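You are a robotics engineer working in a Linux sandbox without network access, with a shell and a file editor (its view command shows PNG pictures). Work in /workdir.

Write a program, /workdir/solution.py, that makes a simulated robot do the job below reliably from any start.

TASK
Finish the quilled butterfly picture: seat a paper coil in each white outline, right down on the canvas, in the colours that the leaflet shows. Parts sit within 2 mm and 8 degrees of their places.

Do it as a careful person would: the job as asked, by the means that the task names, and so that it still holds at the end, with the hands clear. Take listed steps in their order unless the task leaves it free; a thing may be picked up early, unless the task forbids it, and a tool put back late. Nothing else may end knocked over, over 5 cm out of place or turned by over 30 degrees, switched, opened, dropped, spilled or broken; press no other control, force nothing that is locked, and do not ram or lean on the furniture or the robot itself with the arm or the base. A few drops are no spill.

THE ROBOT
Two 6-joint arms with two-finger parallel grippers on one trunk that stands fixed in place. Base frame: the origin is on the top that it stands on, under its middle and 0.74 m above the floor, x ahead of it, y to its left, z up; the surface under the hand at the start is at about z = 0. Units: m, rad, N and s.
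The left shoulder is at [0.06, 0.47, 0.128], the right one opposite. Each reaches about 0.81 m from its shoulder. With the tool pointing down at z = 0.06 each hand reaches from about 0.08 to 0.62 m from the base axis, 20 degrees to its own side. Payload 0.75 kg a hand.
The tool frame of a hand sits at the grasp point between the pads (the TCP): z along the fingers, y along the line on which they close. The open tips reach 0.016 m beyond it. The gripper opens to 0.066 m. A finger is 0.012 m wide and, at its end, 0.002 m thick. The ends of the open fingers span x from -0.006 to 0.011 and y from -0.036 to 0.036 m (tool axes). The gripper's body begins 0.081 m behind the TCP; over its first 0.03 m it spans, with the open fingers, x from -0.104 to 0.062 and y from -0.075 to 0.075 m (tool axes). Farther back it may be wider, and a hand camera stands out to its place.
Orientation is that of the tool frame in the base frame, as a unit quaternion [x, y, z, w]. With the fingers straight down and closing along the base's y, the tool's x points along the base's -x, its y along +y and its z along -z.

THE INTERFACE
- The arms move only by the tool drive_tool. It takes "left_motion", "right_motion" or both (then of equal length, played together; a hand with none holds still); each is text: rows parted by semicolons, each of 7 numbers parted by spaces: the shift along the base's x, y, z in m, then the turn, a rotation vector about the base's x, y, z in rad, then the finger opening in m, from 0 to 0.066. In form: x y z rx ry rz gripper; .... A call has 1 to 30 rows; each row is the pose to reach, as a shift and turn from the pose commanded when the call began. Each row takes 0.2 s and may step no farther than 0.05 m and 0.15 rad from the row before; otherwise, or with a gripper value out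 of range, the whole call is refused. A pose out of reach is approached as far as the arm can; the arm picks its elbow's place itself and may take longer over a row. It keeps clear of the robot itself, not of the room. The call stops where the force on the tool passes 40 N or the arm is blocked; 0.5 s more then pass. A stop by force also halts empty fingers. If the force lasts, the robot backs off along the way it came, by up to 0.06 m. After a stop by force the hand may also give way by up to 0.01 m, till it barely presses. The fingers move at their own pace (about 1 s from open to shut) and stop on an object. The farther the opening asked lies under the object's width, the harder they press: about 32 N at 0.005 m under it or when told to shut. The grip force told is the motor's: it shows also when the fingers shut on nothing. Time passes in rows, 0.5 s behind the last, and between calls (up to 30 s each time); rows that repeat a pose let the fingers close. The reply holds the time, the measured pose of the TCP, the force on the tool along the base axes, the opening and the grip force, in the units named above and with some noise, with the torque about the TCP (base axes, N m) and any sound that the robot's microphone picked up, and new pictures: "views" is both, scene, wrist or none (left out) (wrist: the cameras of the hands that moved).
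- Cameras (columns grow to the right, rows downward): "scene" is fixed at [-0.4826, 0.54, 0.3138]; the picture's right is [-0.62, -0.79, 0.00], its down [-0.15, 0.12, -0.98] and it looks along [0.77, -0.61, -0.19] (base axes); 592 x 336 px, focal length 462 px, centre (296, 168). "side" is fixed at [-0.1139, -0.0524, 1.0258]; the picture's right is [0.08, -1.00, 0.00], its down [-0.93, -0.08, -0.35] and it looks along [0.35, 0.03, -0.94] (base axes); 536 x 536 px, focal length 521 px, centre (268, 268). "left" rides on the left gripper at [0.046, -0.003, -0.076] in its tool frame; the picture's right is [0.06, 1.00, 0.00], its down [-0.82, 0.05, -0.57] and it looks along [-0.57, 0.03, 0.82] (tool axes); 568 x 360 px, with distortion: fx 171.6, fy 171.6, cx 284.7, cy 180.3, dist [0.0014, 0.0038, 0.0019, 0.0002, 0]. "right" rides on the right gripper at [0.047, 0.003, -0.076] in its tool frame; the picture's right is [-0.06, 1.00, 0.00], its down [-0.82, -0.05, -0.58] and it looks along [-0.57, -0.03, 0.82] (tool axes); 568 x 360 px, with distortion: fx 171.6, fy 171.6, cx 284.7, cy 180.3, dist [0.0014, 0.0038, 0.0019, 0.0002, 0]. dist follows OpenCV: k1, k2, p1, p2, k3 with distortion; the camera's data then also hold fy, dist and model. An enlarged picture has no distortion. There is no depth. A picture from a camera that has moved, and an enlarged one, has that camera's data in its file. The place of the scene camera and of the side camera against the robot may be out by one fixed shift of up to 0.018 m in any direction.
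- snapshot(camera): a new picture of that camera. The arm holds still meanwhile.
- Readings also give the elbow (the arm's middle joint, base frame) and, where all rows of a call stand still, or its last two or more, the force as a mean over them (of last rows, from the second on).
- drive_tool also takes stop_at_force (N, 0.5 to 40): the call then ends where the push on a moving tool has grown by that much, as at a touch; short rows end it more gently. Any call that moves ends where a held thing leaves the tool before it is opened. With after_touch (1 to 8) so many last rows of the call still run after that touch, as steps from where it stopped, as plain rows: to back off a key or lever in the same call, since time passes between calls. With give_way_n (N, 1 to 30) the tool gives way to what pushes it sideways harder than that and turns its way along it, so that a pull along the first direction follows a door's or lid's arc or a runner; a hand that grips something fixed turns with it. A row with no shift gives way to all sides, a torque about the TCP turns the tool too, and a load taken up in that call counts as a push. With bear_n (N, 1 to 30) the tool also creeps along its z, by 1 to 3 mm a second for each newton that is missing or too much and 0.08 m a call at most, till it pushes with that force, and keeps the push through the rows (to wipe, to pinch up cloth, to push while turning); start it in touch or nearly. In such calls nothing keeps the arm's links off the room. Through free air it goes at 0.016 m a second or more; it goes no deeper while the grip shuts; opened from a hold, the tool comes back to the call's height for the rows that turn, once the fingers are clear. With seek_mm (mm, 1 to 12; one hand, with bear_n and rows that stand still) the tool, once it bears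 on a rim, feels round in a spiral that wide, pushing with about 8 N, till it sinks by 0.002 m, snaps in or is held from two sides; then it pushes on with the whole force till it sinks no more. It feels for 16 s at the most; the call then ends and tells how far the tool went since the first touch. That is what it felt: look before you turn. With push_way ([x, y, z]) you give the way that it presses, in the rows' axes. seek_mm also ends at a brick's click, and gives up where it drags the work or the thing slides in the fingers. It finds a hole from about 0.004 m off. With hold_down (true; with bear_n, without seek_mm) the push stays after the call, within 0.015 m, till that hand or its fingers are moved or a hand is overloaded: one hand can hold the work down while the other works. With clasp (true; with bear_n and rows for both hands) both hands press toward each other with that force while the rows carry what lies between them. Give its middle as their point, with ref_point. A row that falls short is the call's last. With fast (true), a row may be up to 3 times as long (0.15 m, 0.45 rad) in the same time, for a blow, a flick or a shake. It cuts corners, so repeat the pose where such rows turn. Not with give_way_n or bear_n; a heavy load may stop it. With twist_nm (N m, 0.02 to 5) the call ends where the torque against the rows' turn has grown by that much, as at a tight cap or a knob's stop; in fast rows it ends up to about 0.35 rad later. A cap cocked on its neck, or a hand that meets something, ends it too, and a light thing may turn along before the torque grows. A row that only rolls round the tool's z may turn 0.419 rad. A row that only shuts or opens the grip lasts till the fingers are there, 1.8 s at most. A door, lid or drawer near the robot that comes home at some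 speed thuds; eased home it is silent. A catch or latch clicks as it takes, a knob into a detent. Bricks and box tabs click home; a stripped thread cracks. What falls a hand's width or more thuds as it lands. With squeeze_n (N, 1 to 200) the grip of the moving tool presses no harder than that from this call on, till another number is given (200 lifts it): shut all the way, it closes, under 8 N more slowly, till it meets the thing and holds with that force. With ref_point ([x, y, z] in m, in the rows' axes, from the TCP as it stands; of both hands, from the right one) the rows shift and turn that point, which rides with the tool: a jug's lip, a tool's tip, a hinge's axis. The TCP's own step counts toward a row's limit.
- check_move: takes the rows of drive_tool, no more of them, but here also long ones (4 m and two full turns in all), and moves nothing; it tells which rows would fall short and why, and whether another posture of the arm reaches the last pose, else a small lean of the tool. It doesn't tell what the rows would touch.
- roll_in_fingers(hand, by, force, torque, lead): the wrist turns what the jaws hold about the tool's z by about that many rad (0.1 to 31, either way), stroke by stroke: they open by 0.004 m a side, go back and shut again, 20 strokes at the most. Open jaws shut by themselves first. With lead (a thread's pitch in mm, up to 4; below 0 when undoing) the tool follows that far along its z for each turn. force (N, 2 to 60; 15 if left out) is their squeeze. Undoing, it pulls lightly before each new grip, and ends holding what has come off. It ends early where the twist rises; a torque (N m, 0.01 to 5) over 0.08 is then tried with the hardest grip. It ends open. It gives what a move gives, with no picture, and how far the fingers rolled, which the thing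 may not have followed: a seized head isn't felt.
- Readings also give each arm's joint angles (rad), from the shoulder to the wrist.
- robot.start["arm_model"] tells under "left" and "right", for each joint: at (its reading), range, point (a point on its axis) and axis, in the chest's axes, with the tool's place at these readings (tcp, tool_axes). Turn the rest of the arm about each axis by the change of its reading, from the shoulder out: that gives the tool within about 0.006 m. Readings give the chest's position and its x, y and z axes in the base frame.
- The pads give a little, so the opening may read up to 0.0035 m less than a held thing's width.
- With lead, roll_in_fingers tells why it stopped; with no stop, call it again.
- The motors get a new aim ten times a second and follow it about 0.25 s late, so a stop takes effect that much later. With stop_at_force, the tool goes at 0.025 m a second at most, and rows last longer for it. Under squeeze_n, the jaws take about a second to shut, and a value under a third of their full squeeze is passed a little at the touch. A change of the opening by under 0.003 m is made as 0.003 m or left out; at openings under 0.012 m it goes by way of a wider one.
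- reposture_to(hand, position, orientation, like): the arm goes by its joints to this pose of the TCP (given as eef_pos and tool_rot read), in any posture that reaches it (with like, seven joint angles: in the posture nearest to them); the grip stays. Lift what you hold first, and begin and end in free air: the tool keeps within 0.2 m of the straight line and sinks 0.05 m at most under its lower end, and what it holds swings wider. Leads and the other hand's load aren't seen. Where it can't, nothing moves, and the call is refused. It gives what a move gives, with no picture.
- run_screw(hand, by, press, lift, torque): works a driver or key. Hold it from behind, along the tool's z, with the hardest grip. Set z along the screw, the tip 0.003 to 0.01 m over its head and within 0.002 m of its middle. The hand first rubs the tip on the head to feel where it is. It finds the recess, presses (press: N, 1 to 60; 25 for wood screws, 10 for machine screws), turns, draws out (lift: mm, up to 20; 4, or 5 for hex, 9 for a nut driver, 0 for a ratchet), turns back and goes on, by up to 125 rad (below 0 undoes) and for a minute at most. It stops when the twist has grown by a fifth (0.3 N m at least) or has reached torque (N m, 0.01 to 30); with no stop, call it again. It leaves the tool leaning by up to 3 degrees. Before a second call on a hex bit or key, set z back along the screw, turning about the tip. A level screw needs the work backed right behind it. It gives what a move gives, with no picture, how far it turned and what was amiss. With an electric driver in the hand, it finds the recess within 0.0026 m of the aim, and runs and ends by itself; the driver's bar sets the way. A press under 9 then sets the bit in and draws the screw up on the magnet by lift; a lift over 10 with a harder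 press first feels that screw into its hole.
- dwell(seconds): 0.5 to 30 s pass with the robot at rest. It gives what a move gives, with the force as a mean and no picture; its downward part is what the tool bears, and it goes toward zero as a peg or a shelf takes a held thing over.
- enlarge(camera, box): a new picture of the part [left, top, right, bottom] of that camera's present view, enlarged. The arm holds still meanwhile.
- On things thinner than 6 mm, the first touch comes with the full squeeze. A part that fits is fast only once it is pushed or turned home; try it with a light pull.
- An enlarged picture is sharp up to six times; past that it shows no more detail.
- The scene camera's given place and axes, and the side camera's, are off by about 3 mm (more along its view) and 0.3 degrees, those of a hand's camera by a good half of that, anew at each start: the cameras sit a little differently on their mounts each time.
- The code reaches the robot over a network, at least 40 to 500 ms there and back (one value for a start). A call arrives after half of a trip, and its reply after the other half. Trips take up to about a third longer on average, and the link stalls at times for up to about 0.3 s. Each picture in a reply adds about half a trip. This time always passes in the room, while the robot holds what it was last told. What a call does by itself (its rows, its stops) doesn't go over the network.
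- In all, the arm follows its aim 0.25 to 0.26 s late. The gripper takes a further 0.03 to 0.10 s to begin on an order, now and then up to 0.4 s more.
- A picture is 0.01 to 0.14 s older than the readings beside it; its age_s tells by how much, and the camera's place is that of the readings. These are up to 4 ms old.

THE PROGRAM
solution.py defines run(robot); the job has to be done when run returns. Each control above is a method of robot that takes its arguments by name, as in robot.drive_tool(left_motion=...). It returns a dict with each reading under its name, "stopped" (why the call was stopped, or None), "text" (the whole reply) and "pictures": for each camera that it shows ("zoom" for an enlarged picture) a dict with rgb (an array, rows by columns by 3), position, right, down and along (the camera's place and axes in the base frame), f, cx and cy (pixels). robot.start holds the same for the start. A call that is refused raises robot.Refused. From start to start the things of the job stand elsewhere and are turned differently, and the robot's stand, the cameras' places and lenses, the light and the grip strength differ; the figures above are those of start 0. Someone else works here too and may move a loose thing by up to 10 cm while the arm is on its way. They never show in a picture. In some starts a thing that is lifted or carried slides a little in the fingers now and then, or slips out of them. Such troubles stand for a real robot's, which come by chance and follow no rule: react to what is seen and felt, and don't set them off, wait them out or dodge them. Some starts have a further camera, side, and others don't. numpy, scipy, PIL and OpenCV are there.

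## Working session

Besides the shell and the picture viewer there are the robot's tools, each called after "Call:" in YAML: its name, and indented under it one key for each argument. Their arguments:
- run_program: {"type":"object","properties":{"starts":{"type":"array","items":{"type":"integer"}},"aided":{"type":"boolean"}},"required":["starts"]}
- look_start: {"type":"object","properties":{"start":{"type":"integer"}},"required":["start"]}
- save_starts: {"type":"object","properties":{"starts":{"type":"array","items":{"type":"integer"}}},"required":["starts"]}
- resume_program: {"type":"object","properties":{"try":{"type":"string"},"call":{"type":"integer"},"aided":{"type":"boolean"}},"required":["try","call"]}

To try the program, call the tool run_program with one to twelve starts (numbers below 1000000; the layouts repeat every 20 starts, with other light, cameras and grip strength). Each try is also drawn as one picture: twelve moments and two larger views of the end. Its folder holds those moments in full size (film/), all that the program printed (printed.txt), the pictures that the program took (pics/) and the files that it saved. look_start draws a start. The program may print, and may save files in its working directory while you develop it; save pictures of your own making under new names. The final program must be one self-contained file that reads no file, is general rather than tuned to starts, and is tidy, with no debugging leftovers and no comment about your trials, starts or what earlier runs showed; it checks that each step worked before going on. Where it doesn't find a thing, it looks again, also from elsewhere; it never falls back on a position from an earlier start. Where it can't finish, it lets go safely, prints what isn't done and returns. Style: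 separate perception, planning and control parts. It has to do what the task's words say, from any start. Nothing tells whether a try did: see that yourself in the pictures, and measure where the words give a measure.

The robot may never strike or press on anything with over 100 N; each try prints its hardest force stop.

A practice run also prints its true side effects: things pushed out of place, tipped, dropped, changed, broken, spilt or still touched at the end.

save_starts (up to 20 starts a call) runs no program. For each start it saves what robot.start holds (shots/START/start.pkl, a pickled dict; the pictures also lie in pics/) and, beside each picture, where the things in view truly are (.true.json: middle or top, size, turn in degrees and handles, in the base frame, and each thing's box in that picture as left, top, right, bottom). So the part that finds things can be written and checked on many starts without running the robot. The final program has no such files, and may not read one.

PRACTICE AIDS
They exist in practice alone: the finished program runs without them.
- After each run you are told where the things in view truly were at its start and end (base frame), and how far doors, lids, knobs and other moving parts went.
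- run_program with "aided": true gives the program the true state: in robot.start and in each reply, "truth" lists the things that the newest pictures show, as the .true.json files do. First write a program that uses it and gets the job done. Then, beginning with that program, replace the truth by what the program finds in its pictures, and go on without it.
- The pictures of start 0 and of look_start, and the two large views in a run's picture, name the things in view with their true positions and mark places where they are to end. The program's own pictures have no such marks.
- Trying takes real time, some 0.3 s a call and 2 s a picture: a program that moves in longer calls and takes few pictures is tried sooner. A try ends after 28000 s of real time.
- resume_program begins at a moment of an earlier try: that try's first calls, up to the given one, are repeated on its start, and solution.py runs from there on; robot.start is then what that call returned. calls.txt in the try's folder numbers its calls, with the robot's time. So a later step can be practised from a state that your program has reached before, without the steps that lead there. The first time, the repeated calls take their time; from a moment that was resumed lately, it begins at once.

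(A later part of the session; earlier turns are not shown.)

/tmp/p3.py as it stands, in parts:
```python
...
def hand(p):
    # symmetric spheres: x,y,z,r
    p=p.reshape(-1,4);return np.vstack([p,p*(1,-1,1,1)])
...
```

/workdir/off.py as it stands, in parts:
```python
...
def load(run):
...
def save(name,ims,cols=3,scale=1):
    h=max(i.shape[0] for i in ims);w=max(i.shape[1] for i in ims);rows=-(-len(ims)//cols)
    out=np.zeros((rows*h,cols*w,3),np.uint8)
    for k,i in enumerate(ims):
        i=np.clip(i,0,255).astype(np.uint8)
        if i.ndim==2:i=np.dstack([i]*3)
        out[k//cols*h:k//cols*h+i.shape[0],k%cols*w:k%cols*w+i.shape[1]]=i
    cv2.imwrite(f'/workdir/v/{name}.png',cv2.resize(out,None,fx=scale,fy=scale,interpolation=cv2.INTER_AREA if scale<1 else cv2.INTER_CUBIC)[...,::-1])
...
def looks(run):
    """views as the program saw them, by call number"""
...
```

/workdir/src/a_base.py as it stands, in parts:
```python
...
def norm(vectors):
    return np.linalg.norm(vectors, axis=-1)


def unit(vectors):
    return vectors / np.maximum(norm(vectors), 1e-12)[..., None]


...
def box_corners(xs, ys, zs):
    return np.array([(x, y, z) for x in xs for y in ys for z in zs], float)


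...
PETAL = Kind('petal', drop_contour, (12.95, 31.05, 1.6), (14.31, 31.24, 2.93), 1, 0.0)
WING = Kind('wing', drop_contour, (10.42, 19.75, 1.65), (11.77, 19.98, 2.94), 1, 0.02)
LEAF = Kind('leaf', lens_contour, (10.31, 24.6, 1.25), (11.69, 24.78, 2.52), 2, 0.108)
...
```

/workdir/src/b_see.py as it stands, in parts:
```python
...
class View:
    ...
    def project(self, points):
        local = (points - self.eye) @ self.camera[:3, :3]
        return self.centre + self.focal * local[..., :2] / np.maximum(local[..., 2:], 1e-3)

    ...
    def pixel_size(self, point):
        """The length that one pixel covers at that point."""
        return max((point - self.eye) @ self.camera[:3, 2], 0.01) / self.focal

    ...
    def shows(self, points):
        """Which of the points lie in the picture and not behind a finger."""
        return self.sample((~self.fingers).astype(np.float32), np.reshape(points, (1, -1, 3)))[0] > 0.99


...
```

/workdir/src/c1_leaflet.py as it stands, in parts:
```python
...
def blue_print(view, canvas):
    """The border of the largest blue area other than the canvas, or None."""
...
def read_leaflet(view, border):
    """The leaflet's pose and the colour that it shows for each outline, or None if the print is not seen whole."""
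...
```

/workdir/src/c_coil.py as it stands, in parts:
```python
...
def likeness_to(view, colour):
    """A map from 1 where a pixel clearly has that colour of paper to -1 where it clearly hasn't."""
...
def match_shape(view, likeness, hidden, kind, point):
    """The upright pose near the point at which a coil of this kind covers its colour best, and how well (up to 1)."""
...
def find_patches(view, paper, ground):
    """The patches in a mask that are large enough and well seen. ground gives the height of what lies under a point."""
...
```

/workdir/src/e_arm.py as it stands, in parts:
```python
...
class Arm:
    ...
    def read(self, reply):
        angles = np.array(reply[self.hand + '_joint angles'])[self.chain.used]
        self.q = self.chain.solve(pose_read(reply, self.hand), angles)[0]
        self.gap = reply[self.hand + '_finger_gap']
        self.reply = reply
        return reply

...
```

Call:
run_program:
  starts: [69,71,2264,2271,731154,74,77,610010,620034,63]

```text
start 69: the program ran to its end; ended at 874 s after 504 calls; force stops 0; side effects: none; picture: runs/050_start69/film.png
truly, at the start (base frame, m): round coil middle [0.128, 0.158, 0.008], turned -100.0 degrees; petal coil middle [0.376, 0.282, 0.008], turned 135.0 degrees; petal coil middle [0.307, 0.253, 0.008], turned 33.0 degrees; petal coil middle [0.184, -0.227, 0.008], turned 108.0 degrees; petal coil middle [0.236, 0.264, 0.008], turned -71.0 degrees; petal coil middle [0.222, -0.391, 0.008], turned 73.0 degrees; petal coil middle [0.346, 0.178, 0.008], turned 82.0 degrees; leaf coil middle [0.403, -0.191, 0.008], turned -137.0 degrees; leaf coil middle [0.317, -0.36, 0.008], turned 76.0 degrees; wing coil middle [0.345, -0.264, 0.008], turned 89.0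 degrees; wing coil middle [0.003, -0.133, 0.008], turned 8.0 degrees; outlined canvas middle [0.23, -0.03, 0.011], turned -90.0 degrees; leaflet middle [0.575, -0.043, 0.133], turned -96.0 degrees; dye tub middle [0.66, 0.27, 0.027], turned -105.0 degrees; quilling class sign middle [0.63, 0.42, 0.036], turned -74.0 degrees
truly, at the end (base frame, m): round coil middle [0.253, 0.011, 0.025], turned 167.0 degrees; petal coil middle [0.232, 0.047, 0.025], turned 120.0 degrees; petal coil middle [0.274, 0.047, 0.025], turned 60.0 degrees; petal coil middle [0.231, -0.025, 0.025], turned -120.0 degrees; petal coil middle [0.274, -0.025, 0.025], turned -60.0 degrees; petal coil middle [0.21, 0.011, 0.025], turned 180.0 degrees; petal coil middle [0.295, 0.011, 0.025], turned 0.0 degrees; leaf coil middle [0.403, -0.191, 0.008], turned -137.0 degrees; leaf coil middle [0.179, -0.077, 0.025], turned -55.0 degrees; wing coil middle [0.283, -0.087, 0.025], turned 40.0 degrees; wing coil middle [0.003, -0.133, 0.008], turned 8.0 degrees; quilling class sign middle [0.63, 0.42, 0.036], turned -74.0 degrees; dye tub middle [0.585, 0.605, 0.027], turned -60.0 degrees; ribbon reel middle [0.575, -0.59, 0.011], turned -90.0 degrees; varnish tub middle [0.63, -0.49, 0.04], turned -90.0 degrees; ribbon reel middle [0.56, -0.66, 0.011], turned -90.0 degrees
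Not done: a wing outline has no coil.
Not done: a leaf outline has no coil.
# FAULT right bright1.6 s x s x s s s s s s x s s s x x x s x x x x s x s x x s x s x s x s x s x s x s s s s s s s x x s s s s x x s x s s s s s s x s s | 237 r0 LOST s s s s s s s s s s s s x x s s x s x s s s s s s s | 299 r0 -0.6 | 318 p4 -0.1 | 337 p2 0.3 | 356 p1 0.6 | 376 p3 -0.1 | 395 p6 -1.0 | 417 p5 -0.0 | 437 w7 -0.6 | 456 l9 -0.2 | 476 | 485 | 493 || 504 calls

start 71: the program ran to its end; ended at 1123 s after 665 calls; force stops 0; side effects: none; picture: runs/050_start71/film.png
truly, at the start (base frame, m): round coil middle [0.088, 0.223, 0.008], turned 60.0 degrees; petal coil middle [0.312, 0.272, 0.008], turned 178.0 degrees; petal coil middle [0.231, 0.281, 0.008], turned -147.0 degrees; petal coil middle [-0.018, -0.164, 0.008], turned 13.0 degrees; petal coil middle [0.028, 0.195, 0.008], turned -92.0 degrees; petal coil middle [0.125, -0.292, 0.008], turned -19.0 degrees; petal coil middle [0.296, 0.215, 0.008], turned 70.0 degrees; leaf coil middle [0.357, -0.158, 0.008], turned 173.0 degrees; leaf coil middle [0.293, -0.25, 0.008], turned 155.0 degrees; wing coil middle [0.178, -0.211, 0.008], turned 4.0 degrees; wing coil middle [0.227, -0.439, 0.008], turned 123.0 degrees; leaflet middle [0.506, -0.089, 0.133], turned -93.0 degrees; outlined canvas middle [0.18, -0.03, 0.011], turned -90.0 degrees; dye tub middle [0.61, 0.27, 0.027], turned -105.0 degrees; quilling class sign middle [0.58, 0.42, 0.036], turned -74.0 degrees
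truly, at the end (base frame, m): round coil middle [0.202, 0.012, 0.025], turned -32.0 degrees; petal coil middle [0.181, 0.049, 0.025], turned 121.0 degrees; petal coil middle [0.231, 0.281, 0.008], turned -147.0 degrees; petal coil middle [0.245, 0.013, 0.025], turned 0.0 degrees; petal coil middle [0.161, 0.012, 0.025], turned -180.0 degrees; petal coil middle [0.224, -0.024, 0.025], turned -60.0 degrees; petal coil middle [0.224, 0.049, 0.025], turned 59.0 degrees; leaf coil middle [0.129, -0.076, 0.025], turned -55.0 degrees; leaf coil middle [0.105, -0.004, 0.025], turned 80.0 degrees; wing coil middle [0.217, -0.123, 0.025], turned -90.0 degrees; wing coil middle [0.234, -0.087, 0.025], turned 40.0 degrees; varnish tub middle [0.58, -0.49, 0.04], turned -90.0 degrees; quilling class sign middle [0.58, 0.42, 0.036], turned -74.0 degrees; ribbon reel middle [0.525, -0.59, 0.011], turned -90.0 degrees; dye tub middle [0.535, 0.605, 0.027], turned -60.0 degrees; ribbon reel middle [0.6, -0.39, 0.011], turned -90.0 degrees
Not done: a petal outline has no coil.
# FAULT left bright3 s x s x s x s x s s s s s s s s s s s s s s s s s s s s s s s s s s s s s s s s s s s s | 153 r0 | 156 r0 2.9 -0.2 | 183 w8 -0.0 | 204 p4 | 207 p4 -2.4 | 226 p3 | 228 p3 c c 2.2 c c 2.2 c c 2.3 c c 1.8 c c 2.3 c c 2.4 FAIL s s s s s s s s s s s s s s s s s s s s s s s s s s s s s s s s s s s s s s s s | 378 p1 -0.7 | 398 l9 -0.1 | 419 w7 -1.1 c | 440 l10 -0.5 | 460 p> | 478 p2 -0.1 | 497 p> | 516 p5 -0.8 | 535 p3 c c 2.1 c c 1.0 c | 565 s s s s s s s s s s s s s s s s s s s s s s s s s s s s s s s s | 641 | 653 || 665 calls

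start 2264: the program ran to its end; ended at 415 s after 317 calls; force stops 0; side effects: none; picture: runs/050_start2264/film.png
truly, at the start (base frame, m): round coil middle [0.176, 0.19, 0.008], turned 42.0 degrees; petal coil middle [0.39, 0.302, 0.008], turned 168.0 degrees; petal coil middle [0.356, 0.235, 0.008], turned 140.0 degrees; petal coil middle [0.262, -0.212, 0.008], turned 41.0 degrees; petal coil middle [0.065, 0.299, 0.008], turned 27.0 degrees; petal coil middle [0.426, -0.2, 0.008], turned -22.0 degrees; petal coil middle [0.452, 0.152, 0.008], turned 172.0 degrees; leaf coil middle [0.339, -0.208, 0.008], turned -170.0 degrees; leaf coil middle [0.433, -0.309, 0.008], turned -60.0 degrees; wing coil middle [0.215, -0.152, 0.008], turned 6.0 degrees; wing coil middle [0.194, -0.224, 0.008], turned 148.0 degrees; outlined canvas middle [0.28, 0.02, 0.011], turned -90.0 degrees; leaflet middle [0.622, 0.038, 0.133], turned -84.0 degrees
truly, at the end (base frame, m): round coil middle [0.303, 0.061, 0.025], turned -47.0 degrees; petal coil middle [0.26, 0.061, 0.025], turned 180.0 degrees; petal coil middle [0.345, 0.061, 0.025], turned 0.0 degrees; petal coil middle [0.282, 0.025, 0.025], turned -120.0 degrees; petal coil middle [0.281, 0.098, 0.025], turned 120.0 degrees; petal coil middle [0.323, 0.025, 0.025], turned -59.0 degrees; petal coil middle [0.323, 0.098, 0.025], turned 60.0 degrees; leaf coil middle [0.205, 0.045, 0.025], turned -100.0 degrees; leaf coil middle [0.229, -0.027, 0.025], turned 125.0 degrees; wing coil middle [0.333, -0.037, 0.025], turned 40.0 degrees; wing coil middle [0.317, -0.074, 0.025], turned -90.0 degrees; ribbon reel middle [0.625, -0.54, 0.011], turned -90.0 degrees; ribbon reel middle [0.61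, -0.61, 0.011], turned -90.0 degrees; varnish tub middle [0.68, -0.44, 0.04], turned -90.0 degrees
# FAULT left bright1.6 s s s | 46 r0 1.2 | 66 l9 -0.7 | 88 p1 0.0 | 108 l10 -0.7 | 127 w7 -0.7 | 146 w8 -0.3 | 166 p5 r 3.6 -0.5 | 200 p2 -0.7 | 220 p3 -0.2 | 241 p6 0.1 | 263 p> | 281 p4 -0.3 | 301 || 317 calls

start 2271: the program ran to its end; ended at 819 s after 581 calls; force stops 0; side effects: none; picture: runs/050_start2271/film.png
truly, at the start (base frame, m): round coil middle [0.088, 0.223, 0.008], turned 60.0 degrees; petal coil middle [0.312, 0.272, 0.008], turned 178.0 degrees; petal coil middle [0.231, 0.281, 0.008], turned -147.0 degrees; petal coil middle [-0.018, -0.164, 0.008], turned 13.0 degrees; petal coil middle [0.028, 0.195, 0.008], turned -92.0 degrees; petal coil middle [0.125, -0.292, 0.008], turned -19.0 degrees; petal coil middle [0.296, 0.215, 0.008], turned 70.0 degrees; leaf coil middle [0.357, -0.158, 0.008], turned 173.0 degrees; leaf coil middle [0.293, -0.249, 0.008], turned 155.0 degrees; wing coil middle [0.178, -0.211, 0.008], turned 4.0 degrees; wing coil middle [0.227, -0.439, 0.008], turned 123.0 degrees; leaflet middle [0.506, -0.089, 0.133], turned -92.0 degrees; outlined canvas middle [0.18, -0.03, 0.011], turned -90.0 degrees; dye tub middle [0.61, 0.27, 0.027], turned -105.0 degrees; quilling class sign middle [0.58, 0.42, 0.036], turned -74.0 degrees; ribbon reel middle [0.6, -0.39, 0.011], turned -90.0 degrees
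truly, at the end (base frame, m): round coil middle [0.202, 0.013, 0.025], turned -31.0 degrees; petal coil middle [0.181, 0.049, 0.025], turned 120.0 degrees; petal coil middle [0.244, 0.012, 0.025], turned -1.0 degrees; petal coil middle [0.167, -0.193, 0.016], turned -78.0 degrees; petal coil middle [0.161, 0.013, 0.025], turned -179.0 degrees; petal coil middle [0.224, -0.024, 0.025], turned -60.0 degrees; petal coil middle [0.223, 0.048, 0.025], turned 59.0 degrees; leaf coil middle [0.105, -0.004, 0.025], turned 80.0 degrees; leaf coil middle [0.128, -0.076, 0.025], turned 125.0 degrees; wing coil middle [0.169, -0.216, 0.008], turned -10.0 degrees; wing coil middle [0.227, -0.439, 0.008], turned 123.0 degrees; varnish tub middle [0.58, -0.49, 0.04], turned -90.0 degrees; quilling class sign middle [0.58, 0.42, 0.036], turned -74.0 degrees; ribbon reel middle [0.525, -0.59, 0.011], turned -90.0 degrees; dye tub middle [0.535, 0.605, 0.027], turned -60.0 degrees; ribbon reel middle [0.6, -0.39, 0.011], turned -90.0 degrees
# CUT 353 None ["right hand out of reach, approached as far as the arm can: row 3 (row 3: the arm would meet the robot's body; short by 0.007 m and 0.017 rad)"]
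# CUT 357 None ["right hand out of reach, approached as far as the arm can: row 3 (row 3: the arm would meet the robot's body; short by 0.005 m and 0.0 rad)"]
Not done: a petal outline has no coil.
Not done: a wing outline has no coil.
Not done: a wing outline has no coil.
# FAULT left bright1.6 s s s s s s s s s s s s s s s s s s s s s s s s s s s s s s s s s s s s s s s s | 131 r0 -0.5 | 151 p4 3.3 0.3 | 178 p2 0.0 | 198 p3 LOST s s s s s s s s s s s s s s s s s s s s s s s s s s s s s s s s s s s s s s s s s s s | 289 p3 0.0 | 309 p1 -0.1 | 331 l9 2.8 11.1 FAIL s s s s s s s s s s s s s s s s s s s s s s s s s s s s s s s s s s s s s | 449 l9 -0.2 | 469 p> | 489 p5 0.4 | 510 p> LOST | 529 l10 c c 2.2 c c -0.7 c | 557 | 565 | 571 || 581 calls

start 731154: the program ran to its end; ended at 1034 s after 552 calls; force stops 0; side effects: none; picture: runs/050_start731154/film.png
truly, at the start (base frame, m): round coil middle [0.228, 0.205, 0.008], turned 93.0 degrees; petal coil middle [0.372, 0.381, 0.008], turned -46.0 degrees; petal coil middle [0.206, 0.4, 0.008], turned -6.0 degrees; petal coil middle [0.128, -0.179, 0.008], turned 157.0 degrees; petal coil middle [0.007, 0.23, 0.008], turned -38.0 degrees; petal coil middle [0.254, -0.207, 0.008], turned -57.0 degrees; petal coil middle [0.285, 0.264, 0.008], turned -21.0 degrees; leaf coil middle [0.36, -0.241, 0.008], turned -84.0 degrees; leaf coil middle [0.517, -0.276, 0.008], turned 176.0 degrees; wing coil middle [0.343, -0.161, 0.008], turned 77.0 degrees; wing coil middle [0.089, -0.244, 0.008], turned 113.0 degrees; outlined canvas middle [0.28, 0.02, 0.011], turned -90.0 degrees; leaflet middle [0.562, 0.036, 0.133], turned -87.0 degrees
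truly, at the end (base frame, m): round coil middle [0.302, 0.062, 0.025], turned 3.0 degrees; petal coil middle [0.26, 0.061, 0.025], turned -179.0 degrees; petal coil middle [0.344, 0.061, 0.025], turned 0.0 degrees; petal coil middle [0.28, 0.026, 0.025], turned -120.0 degrees; petal coil middle [0.281, 0.098, 0.025], turned 121.0 degrees; petal coil middle [0.323, 0.026, 0.025], turned -61.0 degrees; petal coil middle [0.323, 0.097, 0.025], turned 60.0 degrees; leaf coil middle [0.228, -0.027, 0.025], turned 125.0 degrees; leaf coil middle [0.205, 0.044, 0.025], turned 80.0 degrees; wing coil middle [0.333, -0.037, 0.025], turned 40.0 degrees; wing coil middle [0.089, -0.244, 0.008], turned 113.0 degrees; ribbon reel middle [0.625, -0.54, 0.011], turned -90.0 degrees; ribbon reel middle [0.61, -0.61, 0.011], turned -90.0 degrees; varnish tub middle [0.68, -0.44, 0.04], turned -90.0 degrees; quilling class sign middle [0.68, 0.47, 0.036], turned -74.0 degrees
Not done: a wing outline has no coil.
# FAULT right bright1.6 s s s x x x s x x x s s s x s s s s x x x s x x x x s x x x x s x s x x x x x x s x s x x x s x s x x x x s x x x s s x s x x x s x x x s s s x s s s | 303 r0 -1.1 | 322 p5 0.0 | 343 p2 -0.4 | 362 p3 1.0 | 381 l9 -0.6 | 402 w7 0.2 | 423 p1 0.4 | 442 l10 -0.5 | 461 p6 0.8 | 480 p> | 499 p4 0.2 | 519 | 529 | 539 || 552 calls

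start 74: the program ran to its end; ended at 1016 s after 564 calls; force stops 0; side effects: none; picture: runs/050_start74/film.png
truly, at the start (base frame, m): round coil middle [0.228, 0.205, 0.008], turned 93.0 degrees; petal coil middle [0.372, 0.381, 0.008], turned -46.0 degrees; petal coil middle [0.206, 0.4, 0.008], turned -6.0 degrees; petal coil middle [0.128, -0.179, 0.008], turned 157.0 degrees; petal coil middle [0.007, 0.23, 0.008], turned -38.0 degrees; petal coil middle [0.254, -0.207, 0.008], turned -57.0 degrees; petal coil middle [0.285, 0.264, 0.008], turned -21.0 degrees; leaf coil middle [0.36, -0.241, 0.008], turned -84.0 degrees; leaf coil middle [0.517, -0.276, 0.008], turned 176.0 degrees; wing coil middle [0.343, -0.161, 0.008], turned 77.0 degrees; wing coil middle [0.089, -0.244, 0.008], turned 113.0 degrees; outlined canvas middle [0.28, 0.02, 0.011], turned -90.0 degrees; leaflet middle [0.562, 0.036, 0.133], turned -87.0 degrees
truly, at the end (base frame, m): round coil middle [0.303, 0.062, 0.025], turned 3.0 degrees; petal coil middle [0.324, 0.026, 0.025], turned -60.0 degrees; petal coil middle [0.344, 0.062, 0.025], turned 0.0 degrees; petal coil middle [0.282, 0.026, 0.025], turned -120.0 degrees; petal coil middle [0.281, 0.098, 0.025], turned 120.0 degrees; petal coil middle [0.254, -0.207, 0.008], turned -57.0 degrees; petal coil middle [0.323, 0.098, 0.025], turned 60.0 degrees; leaf coil middle [0.229, -0.026, 0.025], turned 125.0 degrees; leaf coil middle [0.205, 0.045, 0.025], turned 80.0 degrees; wing coil middle [0.317, -0.072, 0.025], turned -90.0 degrees; wing coil middle [0.333, -0.036, 0.025], turned 40.0 degrees; ribbon reel middle [0.625, -0.54, 0.011], turned -90.0 degrees; ribbon reel middle [0.61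, -0.61, 0.011], turned -90.0 degrees; varnish tub middle [0.68, -0.44, 0.04], turned -90.0 degrees; quilling class sign middle [0.68, 0.47, 0.036], turned -74.0 degrees; outlined canvas middle [0.28, 0.02, 0.011], turned -90.0 degrees
Not done: a petal outline has no coil.
# FAULT right bright1.6 s s s s x s s s s s s s x s x x s x x x s x x s s s s x s s s s s s s s s s s s s s s s s s s s x s s | 191 r0 -1.1 | 210 p1 -0.4 | 229 p2 -0.6 | 248 p3 LOST s x s s s s s s s s s s s s s s s s s s s s s s s s s s s s s s s s s s s s s s s s s s | 341 l9 -0.3 | 362 p3 -0.1 | 383 l10 -0.2 | 406 p6 -0.3 | 425 w7 -0.1 | 444 p> | 463 p4 -0.3 | 483 w8 -0.2 | 504 s s s s s s s s s s s s s | 541 | 551 || 564 calls

start 77: the program ran to its end; ended at 524 s after 303 calls; force stops 0; side effects: none; picture: runs/050_start77/film.png
truly, at the start (base frame, m): round coil middle [0.324, 0.232, 0.008], turned 120.0 degrees; petal coil middle [0.408, 0.16, 0.008], turned 7.0 degrees; petal coil middle [0.235, 0.173, 0.008], turned 126.0 degrees; petal coil middle [0.206, -0.248, 0.008], turned -71.0 degrees; petal coil middle [0.186, 0.247, 0.008], turned 72.0 degrees; petal coil middle [0.209, -0.332, 0.008], turned 88.0 degrees; petal coil middle [0.514, 0.206, 0.008], turned -86.0 degrees; leaf coil middle [0.398, -0.207, 0.008], turned -11.0 degrees; leaf coil middle [0.4, -0.295, 0.008], turned -34.0 degrees; wing coil middle [0.328, -0.218, 0.008], turned 34.0 degrees; wing coil middle [0.125, -0.21, 0.008], turned 149.0 degrees; outlined canvas middle [0.28, -0.03, 0.011], turned -90.0 degrees; leaflet middle [0.633, -0.082, 0.133], turned -90.0 degrees
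truly, at the end (base frame, m): round coil middle [0.302, 0.013, 0.025], turned 31.0 degrees; petal coil middle [0.28, 0.048, 0.025], turned 120.0 degrees; petal coil middle [0.322, 0.048, 0.025], turned 60.0 degrees; petal coil middle [0.281, -0.023, 0.025], turned -120.0 degrees; petal coil middle [0.26, 0.012, 0.025], turned -179.0 degrees; petal coil middle [0.322, -0.023, 0.025], turned -60.0 degrees; petal coil middle [0.343, 0.012, 0.025], turned 0.0 degrees; leaf coil middle [0.228, -0.076, 0.025], turned 125.0 degrees; leaf coil middle [0.205, -0.004, 0.025], turned -100.0 degrees; wing coil middle [0.332, -0.085, 0.025], turned 40.0 degrees; wing coil middle [0.315, -0.122, 0.025], turned -90.0 degrees; ribbon reel middle [0.625, -0.59, 0.011], turned -90.0 degrees; quilling class sign middle [0.68, 0.42, 0.036], turned -74.0 degrees; dye tub middle [0.635, 0.605, 0.027], turned -60.0 degrees; varnish tub middle [0.68, -0.49, 0.04], turned -90.0 degrees; outlined canvas middle [0.28, -0.029, 0.011], turned -90.0 degrees
# FAULT right bright1.6 | 47 r0 -0.8 | 67 p4 -0.2 | 86 p2 -0.1 | 108 p3 -0.1 | 128 p5 0.1 | 147 l9 -0.6 | 169 l10 LOST s | 175 w7 0.3 | 194 p1 0.4 | 215 p6 -0.2 | 234 l10 -0.7 | 253 w8 c c 4.6 c c 5.1 0.1 c | 289 c c c || 303 calls

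start 610010: the program ran to its end; ended at 559 s after 323 calls; force stops 0; side effects: none; picture: runs/050_start610010/film.png
truly, at the start (base frame, m): round coil middle [0.332, 0.235, 0.008], turned 109.0 degrees; petal coil middle [0.402, 0.409, 0.008], turned -130.0 degrees; petal coil middle [0.222, 0.351, 0.008], turned -1.0 degrees; petal coil middle [0.109, -0.033, 0.008], turned -73.0 degrees; petal coil middle [0.225, 0.231, 0.008], turned -4.0 degrees; petal coil middle [0.2, -0.313, 0.008], turned -36.0 degrees; petal coil middle [0.402, 0.193, 0.008], turned 75.0 degrees; leaf coil middle [0.383, -0.14, 0.008], turned 52.0 degrees; leaf coil middle [0.329, -0.266, 0.008], turned -32.0 degrees; wing coil middle [0.248, -0.218, 0.008], turned 44.0 degrees; wing coil middle [0.102, -0.246, 0.008], turned -57.0 degrees; outlined canvas middle [0.28, 0.02, 0.011], turned -90.0 degrees; leaflet middle [0.538, -0.036, 0.133], turned -90.0 degrees
truly, at the end (base frame, m): round coil middle [0.302, 0.061, 0.025], turned 18.0 degrees; petal coil middle [0.26, 0.061, 0.025], turned 180.0 degrees; petal coil middle [0.323, 0.097, 0.025], turned 60.0 degrees; petal coil middle [0.344, 0.061, 0.025], turned 0.0 degrees; petal coil middle [0.281, 0.098, 0.025], turned 120.0 degrees; petal coil middle [0.322, 0.024, 0.025], turned -60.0 degrees; petal coil middle [0.281, 0.025, 0.025], turned -120.0 degrees; leaf coil middle [0.228, -0.027, 0.025], turned -55.0 degrees; leaf coil middle [0.205, 0.044, 0.025], turned -100.0 degrees; wing coil middle [0.333, -0.037, 0.025], turned 40.0 degrees; wing coil middle [0.316, -0.073, 0.025], turned -90.0 degrees; ribbon reel middle [0.625, -0.54, 0.011], turned -90.0 degrees; ribbon reel middle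 [0.61, -0.61, 0.011], turned -90.0 degrees; varnish tub middle [0.68, -0.44, 0.04], turned -90.0 degrees; quilling class sign middle [0.68, 0.47, 0.036], turned -74.0 degrees; outlined canvas middle [0.28, 0.019, 0.011], turned -90.0 degrees
# FAULT left bright2 s s s s x | 57 r0 0.1 | 76 l9 -0.7 | 96 w7 -0.4 | 115 p4 -0.8 | 137 p3 -0.3 | 157 p5 -0.5 | 177 p1 7.4 0.2 | 205 l10 -0.9 | 225 w8 -0.2 | 245 p6 1.0 | 266 p> | 284 p2 1.4 c | 306 || 323 calls

start 620034: the program ran to its end; ended at 515 s after 323 calls; force stops 0; side effects: none; picture: runs/050_start620034/film.png
truly, at the start (base frame, m): round coil middle [0.228, 0.205, 0.008], turned 93.0 degrees; petal coil middle [0.372, 0.381, 0.008], turned -46.0 degrees; petal coil middle [0.206, 0.4, 0.008], turned -6.0 degrees; petal coil middle [0.128, -0.179, 0.008], turned 157.0 degrees; petal coil middle [0.007, 0.23, 0.008], turned -38.0 degrees; petal coil middle [0.254, -0.207, 0.008], turned -57.0 degrees; petal coil middle [0.285, 0.264, 0.008], turned -21.0 degrees; leaf coil middle [0.36, -0.241, 0.008], turned -84.0 degrees; leaf coil middle [0.517, -0.276, 0.008], turned 176.0 degrees; wing coil middle [0.343, -0.161, 0.008], turned 77.0 degrees; wing coil middle [0.089, -0.244, 0.008], turned 113.0 degrees; outlined canvas middle [0.28, 0.02, 0.011], turned -90.0 degrees; leaflet middle [0.562, 0.036, 0.133], turned -87.0 degrees; quilling class sign middle [0.68, 0.47, 0.036], turned -74.0 degrees; dye tub middle [0.71, 0.32, 0.027], turned -105.0 degrees
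truly, at the end (base frame, m): round coil middle [0.303, 0.061, 0.025], turned 2.0 degrees; petal coil middle [0.282, 0.098, 0.025], turned 119.0 degrees; petal coil middle [0.345, 0.061, 0.025], turned 0.0 degrees; petal coil middle [0.282, 0.026, 0.025], turned -120.0 degrees; petal coil middle [0.261, 0.062, 0.025], turned -179.0 degrees; petal coil middle [0.323, 0.025, 0.025], turned -60.0 degrees; petal coil middle [0.324, 0.098, 0.025], turned 60.0 degrees; leaf coil middle [0.228, -0.027, 0.025], turned 125.0 degrees; leaf coil middle [0.206, 0.045, 0.025], turned 80.0 degrees; wing coil middle [0.334, -0.038, 0.025], turned 40.0 degrees; wing coil middle [0.316, -0.074, 0.025], turned -90.0 degrees; ribbon reel middle [0.625, -0.54, 0.011], turned -90.0 degrees; ribbon reel middle [0.61, -0.61, 0.011], turned -90.0 degrees; varnish tub middle [0.68, -0.44, 0.04], turned -90.0 degrees; quilling class sign middle [0.68, 0.47, 0.036], turned -74.0 degrees
# FAULT left bright2 | 58 r0 -0.6 | 77 l9 -0.6 | 98 w7 -0.6 | 118 p1 0.0 | 137 p4 -0.6 | 160 p2 0.2 | 179 p3 -0.6 | 198 l10 -1.1 | 219 p6 0.2 | 238 w8 -0.2 | 258 p> | 277 p5 h 4.2 0.9 | 310 || 323 calls

start 63: the program ran to its end; ended at 456 s after 331 calls; force stops 0; side effects: none; picture: runs/050_start63/film.png
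truly, at the start (base frame, m): round coil middle [0.183, 0.195, 0.008], turned -7.0 degrees; petal coil middle [0.402, 0.251, 0.008], turned 3.0 degrees; petal coil middle [0.296, 0.334, 0.008], turned -133.0 degrees; petal coil middle [0.25, -0.192, 0.008], turned 91.0 degrees; petal coil middle [0.098, 0.188, 0.008], turned 58.0 degrees; petal coil middle [0.198, -0.271, 0.008], turned -69.0 degrees; petal coil middle [0.482, 0.113, 0.008], turned 85.0 degrees; leaf coil middle [0.47, -0.23, 0.008], turned -143.0 degrees; leaf coil middle [0.403, -0.388, 0.008], turned 130.0 degrees; wing coil middle [0.367, -0.172, 0.008], turned 161.0 degrees; wing coil middle [0.099, -0.22, 0.008], turned 34.0 degrees; outlined canvas middle [0.28, 0.02, 0.011], turned -90.0 degrees; leaflet middle [0.621, -0.04, 0.133], turned -90.0 degrees; dye tub middle [0.71, 0.32, 0.027], turned -105.0 degrees
truly, at the end (base frame, m): round coil middle [0.302, 0.063, 0.025], turned -97.0 degrees; petal coil middle [0.26, 0.062, 0.025], turned -180.0 degrees; petal coil middle [0.322, 0.098, 0.025], turned 60.0 degrees; petal coil middle [0.281, 0.025, 0.025], turned -120.0 degrees; petal coil middle [0.281, 0.098, 0.025], turned 120.0 degrees; petal coil middle [0.323, 0.026, 0.025], turned -60.0 degrees; petal coil middle [0.343, 0.062, 0.025], turned 0.0 degrees; leaf coil middle [0.205, 0.046, 0.025], turned -100.0 degrees; leaf coil middle [0.228, -0.027, 0.025], turned -55.0 degrees; wing coil middle [0.333, -0.037, 0.025], turned 40.0 degrees; wing coil middle [0.316, -0.073, 0.025], turned -90.0 degrees; ribbon reel middle [0.625, -0.54, 0.011], turned -90.0 degrees; ribbon reel middle [0.61, -0.61, 0.011], turned -90.0 degrees; varnish tub middle [0.68, -0.44, 0.04], turned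 -90.0 degrees; quilling class sign middle [0.68, 0.47, 0.036], turned -74.0 degrees
# FAULT left magenta | 47 r0 -1.1 | 67 p5 0.1 | 87 p3 -0.5 | 107 l9 -0.2 | 130 w7 -0.7 | 151 p6 -0.2 | 172 p1 2.5 0.8 | 200 l10 -0.5 | 219 p2 r r 1.1 | 250 p4 -0.3 | 270 w8 LOST s s | 279 w> | 296 w8 -0.1 | 316 || 331 calls
```

```bash
cd /workdir && cat > /tmp/a1.py <<'E'
exec(open('/workdir/off.py').read())
def ncall(): return 0
def note(*a,**k): pass
STAT=[]
for r in sorted(glob.glob('runs/050_*')):
    L,cal,V=looks(r[5:])
    st=L[0]['r']
    print(r,{h:(bool(e.dazzled),e.gains.round(2),np.percentile(st['pictures'][h]['rgb'][...,1],75)) for h,e in cal.exposures.items()},''.join(v.hand[0] for v in V.values())[:90])
E
python3 /tmp/a1.py
```

```text
runs/050_start2264 {'left': (True, array([0.97, 1.  , 1.04]), np.float64(255.0)), 'right': (False, array([0.97, 0.98, 1.06]), np.float64(185.0))} rrrrrrrrrrrrllllllrrrlllllllrrrrrrrrrrrrrrrrrrrrrrrrrrrrrrrrrrrlllllllllllllllllllllllllrr
runs/050_start2271 {'left': (False, array([1.04, 0.97, 0.99]), np.float64(198.0)), 'right': (False, array([1.04, 1.  , 0.96]), np.float64(132.0))} llllllllllllrrrrrrrrrrllllllllllrrrrrrrrrrllllllllllrrrrrrrrrrllllllllllllllllllllllllllll
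runs/050_start610010 {'left': (True, array([1.01, 1.03, 0.96]), np.float64(255.0)), 'right': (False, array([0.98, 1.01, 1.01]), np.float64(138.0))} rrrrrrrrrrrrrllllllrrrrlllllllllrrrrrrrrrrrrrrlllllllllllllllllllllrrrrrrrrrrrrrrrrrrrrrrr
runs/050_start620034 {'left': (False, array([0.99, 1.  , 1.02]), np.float64(220.0)), 'right': (False, array([1.  , 0.99, 1.01]), np.float64(134.0))} llllrrrrrrrrrrrrrlllllllllllllllllrrrrrrrrrrrrrrrrrrrrrlllllllllllllllllllllrrrrrrrrrrrrrr
runs/050_start63 {'left': (False, array([0.96, 1.23, 0.81]), np.float64(126.0)), 'right': (False, array([1.05, 0.99, 0.95]), np.float64(154.0))} llllllllllllrrrrrrrrrrlllllllllllllllllllllrrrrrrrrrrrrrrrrrrrrrrrrrrrrrrrrrrrrrrlllllllll
runs/050_start69 {'left': (False, array([0.91, 0.98, 1.11]), np.float64(154.0)), 'right': (True, array([0.95, 1.01, 1.04]), np.float64(234.0))} lllllllllllllrrrrrrlllllllllllllllllllllrrlllllllrrllllllllllllllllllllllllrrlllllllllllll
runs/050_start71 {'left': (True, array([0.95, 1.02, 1.03]), np.float64(255.0)), 'right': (False, array([0.96, 0.98, 1.07]), np.float64(163.0))} rrrrrrrrrrrrrrllllllllllllrrrrrrrrrrrrrrrrrrrrrrrrrrrrrrrrrrrrrrrrrrrrrrrrlllllllllllrrrrr
runs/050_start731154 {'left': (False, array([1.01, 0.96, 1.03]), np.float64(129.0)), 'right': (False, array([0.99, 0.98, 1.03]), np.float64(224.0))} lllllllllllllrrrrrrrrrrllllllllllllllllllllllllrrrrrrrrrrrrrrrrrrrrrrrrrrrrrrrrrrrrrrrrrrr
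runs/050_start74 {'left': (False, array([0.97, 1.01, 1.02]), np.float64(147.0)), 'right': (True, array([0.94, 1.02, 1.04]), np.float64(237.0))} lllllllllllllrrrrrrlllllllllllllllllllllllllrrllllllllllllllllllllllllllllllllllllllllllll
runs/050_start77 {'left': (False, array([0.98, 1.01, 1.01]), np.float64(156.0)), 'right': (False, array([0.97, 0.99, 1.03]), np.float64(189.0))} llllllllllllrrrrrrrrrrlllllllllllllllllllllllllllllllllllrrrrrrrrrrrrrrrrrrrrrrrrrrrrrrrrr
```

```bash
cd /workdir && cat > /tmp/a1.py <<'E'
exec(open('/workdir/off.py').read())
def ncall(): return 0
def note(*a,**k): pass
STAT=[]
ims=[]
for r in ('050_start2271','050_start620034','050_start731154'):
    L,cal,V=looks(r)
    for n,v in list(V.items())[:6]:
        if v.width>.8:
            b=blue_print(v,v.canvas);rd=b is not None and read_leaflet(v,b)
            print(r,n,v.hand,rd and rd[1]);ims.append(v.rgb)
save('a',ims,2,1)
E
python3 /tmp/a1.py
```

```text
050_start2271 6 left ['yellow', 'pink', 'purple', 'purple', 'pink', 'pink', 'purple', 'yellow', 'yellow', 'green', 'green']
050_start620034 6 left None
050_start620034 8 left None
050_start620034 10 left None
050_start620034 15 right None
050_start731154 6 left None
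050_start731154 8 left ['yellow', 'pink', 'purple', 'purple', 'pink', 'pink', 'purple', 'orange', 'orange', 'green', 'green']
```

View /workdir/v/a.png

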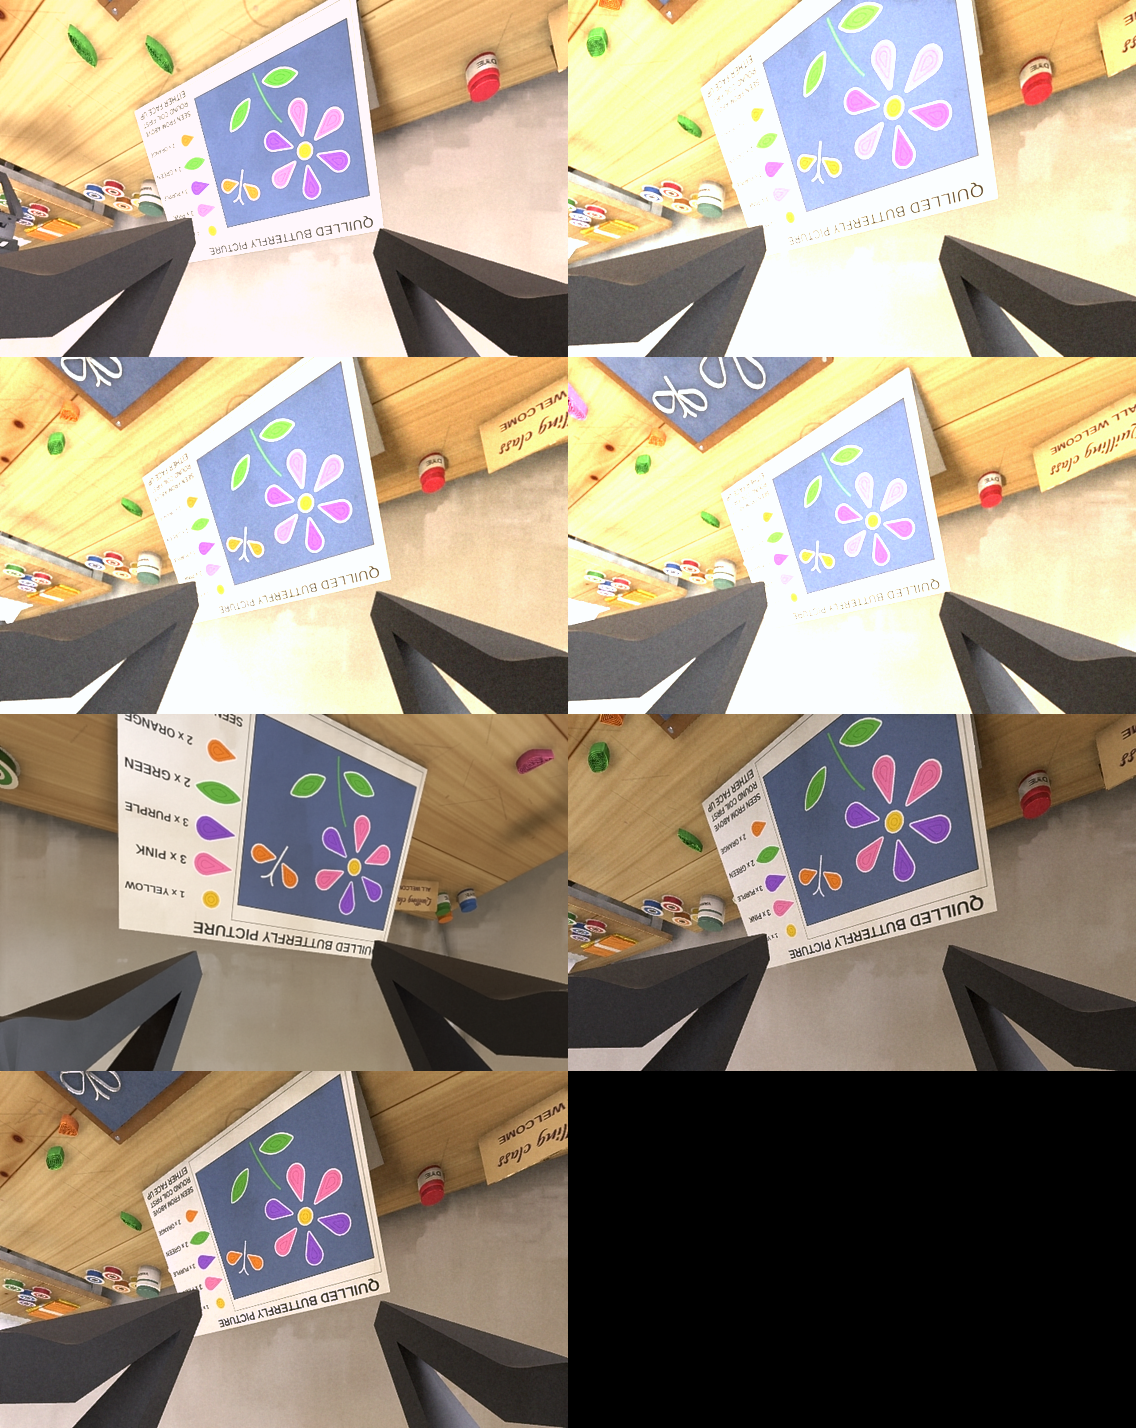

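```bash
cd /workdir && cat > /tmp/a1.py <<'E'
exec(open('/workdir/off.py').read())
def ncall(): return 0
def note(*a,**k): pass
STAT=[]
ims=[]
for r,pt,kind,col in (('050_start69',(0.403,-0.191),LEAF,'green'),('050_start69',(0.003,-0.133),WING,'orange'),('050_start74',(0.254,-0.207),PETAL,'pink'),('050_start71',(0.231,0.281),PETAL,'pink'),('050_start731154',(0.089,-0.244),WING,'orange')):
    L,cal,V=looks(r);p=np.array([*pt,.008]);k=0
    for n,v in V.items():
        if n<190 and n>28 and v.width>.3 and v.shows(p+box_corners((-.02,.02),(-.02,.02),(0,))).all():
            lk=likeness_to(v,col);px=v.project(p)
            ps=[q for q in find_patches(v,(lk>.3)&~v.fingers,lambda q:0.) if norm(q.point-p)<.03]
            print(r,col,n,v.hand,'pix %.2f'%(v.pixel_size(p)*1e3),'steep %.2f'%unit(v.eye-p)[2],[(round(match_shape(v,lk,v.fingers,kind,q.point)[1],2),(q.point-p).round(3)) for q in ps])
            if k<4:
                ims.append(cv2.resize(cv2.getRectSubPix(v.rgb,(120,100),tuple(map(float,px))),None,fx=2.5,fy=2.5));k+=1
    ims+=[ims[0]*0]*(4-k)
save('a',ims,4,1)
E
OMP_NUM_THREADS=1 python3 /tmp/a1.py; cat > /tmp/a5.py <<'E'
import pickle,glob,numpy as np
B=[]
for f in glob.glob('/workdir/shots/*/start.pkl'):
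    st=pickle.load(open(f,'rb'));B.append([np.percentile(st['pictures'][h]['rgb'][...,1],75) for h in('left','right')]+[int(f.split('/')[-2])])
B=np.array(B);print(len(B),np.percentile(B[:,:2],[0,1,5,25,50,75,95,99,100]),np.corrcoef(B[:,:2].T)[0,1]);print(B[np.argsort(-B[:,:2].max(1))[:10]].astype(int))
E
python3 /tmp/a5.py
```

```text
050_start69 green 118 left pix 1.04 steep 0.67 [(np.float32(0.84), array([ 0.009,  0.007, -0.001]))]
050_start69 green 124 left pix 0.99 steep 0.70 [(np.float32(0.86), array([ 0.006, -0.   , -0.001]))]
050_start69 green 134 left pix 0.83 steep 0.76 [(np.float32(0.88), array([ 0.006, -0.003, -0.001]))]
050_start69 orange 78 left pix 0.90 steep 0.75 [(np.float32(0.79), array([ 0.006, -0.001, -0.001]))]
050_start69 orange 96 left pix 0.89 steep 0.73 [(np.float32(0.8), array([ 0.006, -0.003, -0.001]))]
050_start74 pink 78 left pix 1.01 steep 0.68 [(np.float32(0.85), array([-0.003, -0.01 , -0.001]))]
050_start74 pink 92 left pix 1.00 steep 0.69 [(np.float32(0.84), array([-0.003, -0.008, -0.001]))]
050_start74 pink 114 left pix 0.89 steep 0.73 [(np.float32(0.83), array([-0.004, -0.003, -0.001]))]
050_start74 pink 169 left pix 0.96 steep 0.70 [(np.float32(0.84), array([-0.002, -0.003, -0.001]))]
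050_start74 pink 171 left pix 1.00 steep 0.69 [(np.float32(0.85), array([-0.004, -0.008, -0.001]))]
050_start74 pink 173 left pix 0.94 steep 0.70 [(np.float32(0.85), array([-0.005, -0.006, -0.001]))]
050_start71 pink 58 right pix 1.03 steep 0.65 []
050_start71 pink 64 right pix 1.11 steep 0.64 [(np.float32(-0.71), array([ 0.017, -0.007, -0.001]))]
050_start71 pink 70 right pix 1.08 steep 0.65 [(np.float32(-0.72), array([ 0.012, -0.011, -0.001]))]
050_start71 pink 76 right pix 0.96 steep 0.68 [(np.float32(-0.75), array([ 0.015, -0.011, -0.001]))]
050_start71 pink 86 right pix 0.71 steep 0.74 []
050_start71 pink 88 right pix 0.74 steep 0.72 []
050_start71 pink 114 right pix 1.03 steep 0.65 []
050_start71 pink 116 right pix 1.07 steep 0.65 [(np.float32(-0.74), array([ 0.015, -0.011, -0.001]))]
050_start71 pink 118 right pix 1.11 steep 0.64 [(np.float32(-0.72), array([ 0.016, -0.016, -0.001]))]
050_start71 pink 120 right pix 1.03 steep 0.65 [(np.float32(-0.73), array([ 0.015, -0.017, -0.001]))]
050_start71 pink 126 right pix 0.71 steep 0.74 []
050_start71 pink 128 right pix 0.74 steep 0.72 []
050_start731154 orange 47 right pix 1.02 steep 1.00 [(np.float32(-0.17), array([-0.007,  0.003, -0.   ]))]
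050_start731154 orange 49 right pix 1.26 steep 0.99 [(np.float32(0.03), array([-0.004, -0.   , -0.   ]))]
050_start731154 orange 101 right pix 0.91 steep 0.87 [(np.float32(-0.09), array([-0.006, -0.001, -0.   ]))]
160 [ 99.   112.19 119.   131.   144.   157.   177.05 194.48 216.  ] 0.44575076720579493
[[   216    151 620031]
 [   211    143 610019]
 [   162    204     65]
 [   170    196     23]
 [   188    177    206]
 [   164    188  30326]
 [   169    187    226]
 [   173    187    166]
 [   165    187    246]
 [   185    183     33]]
```

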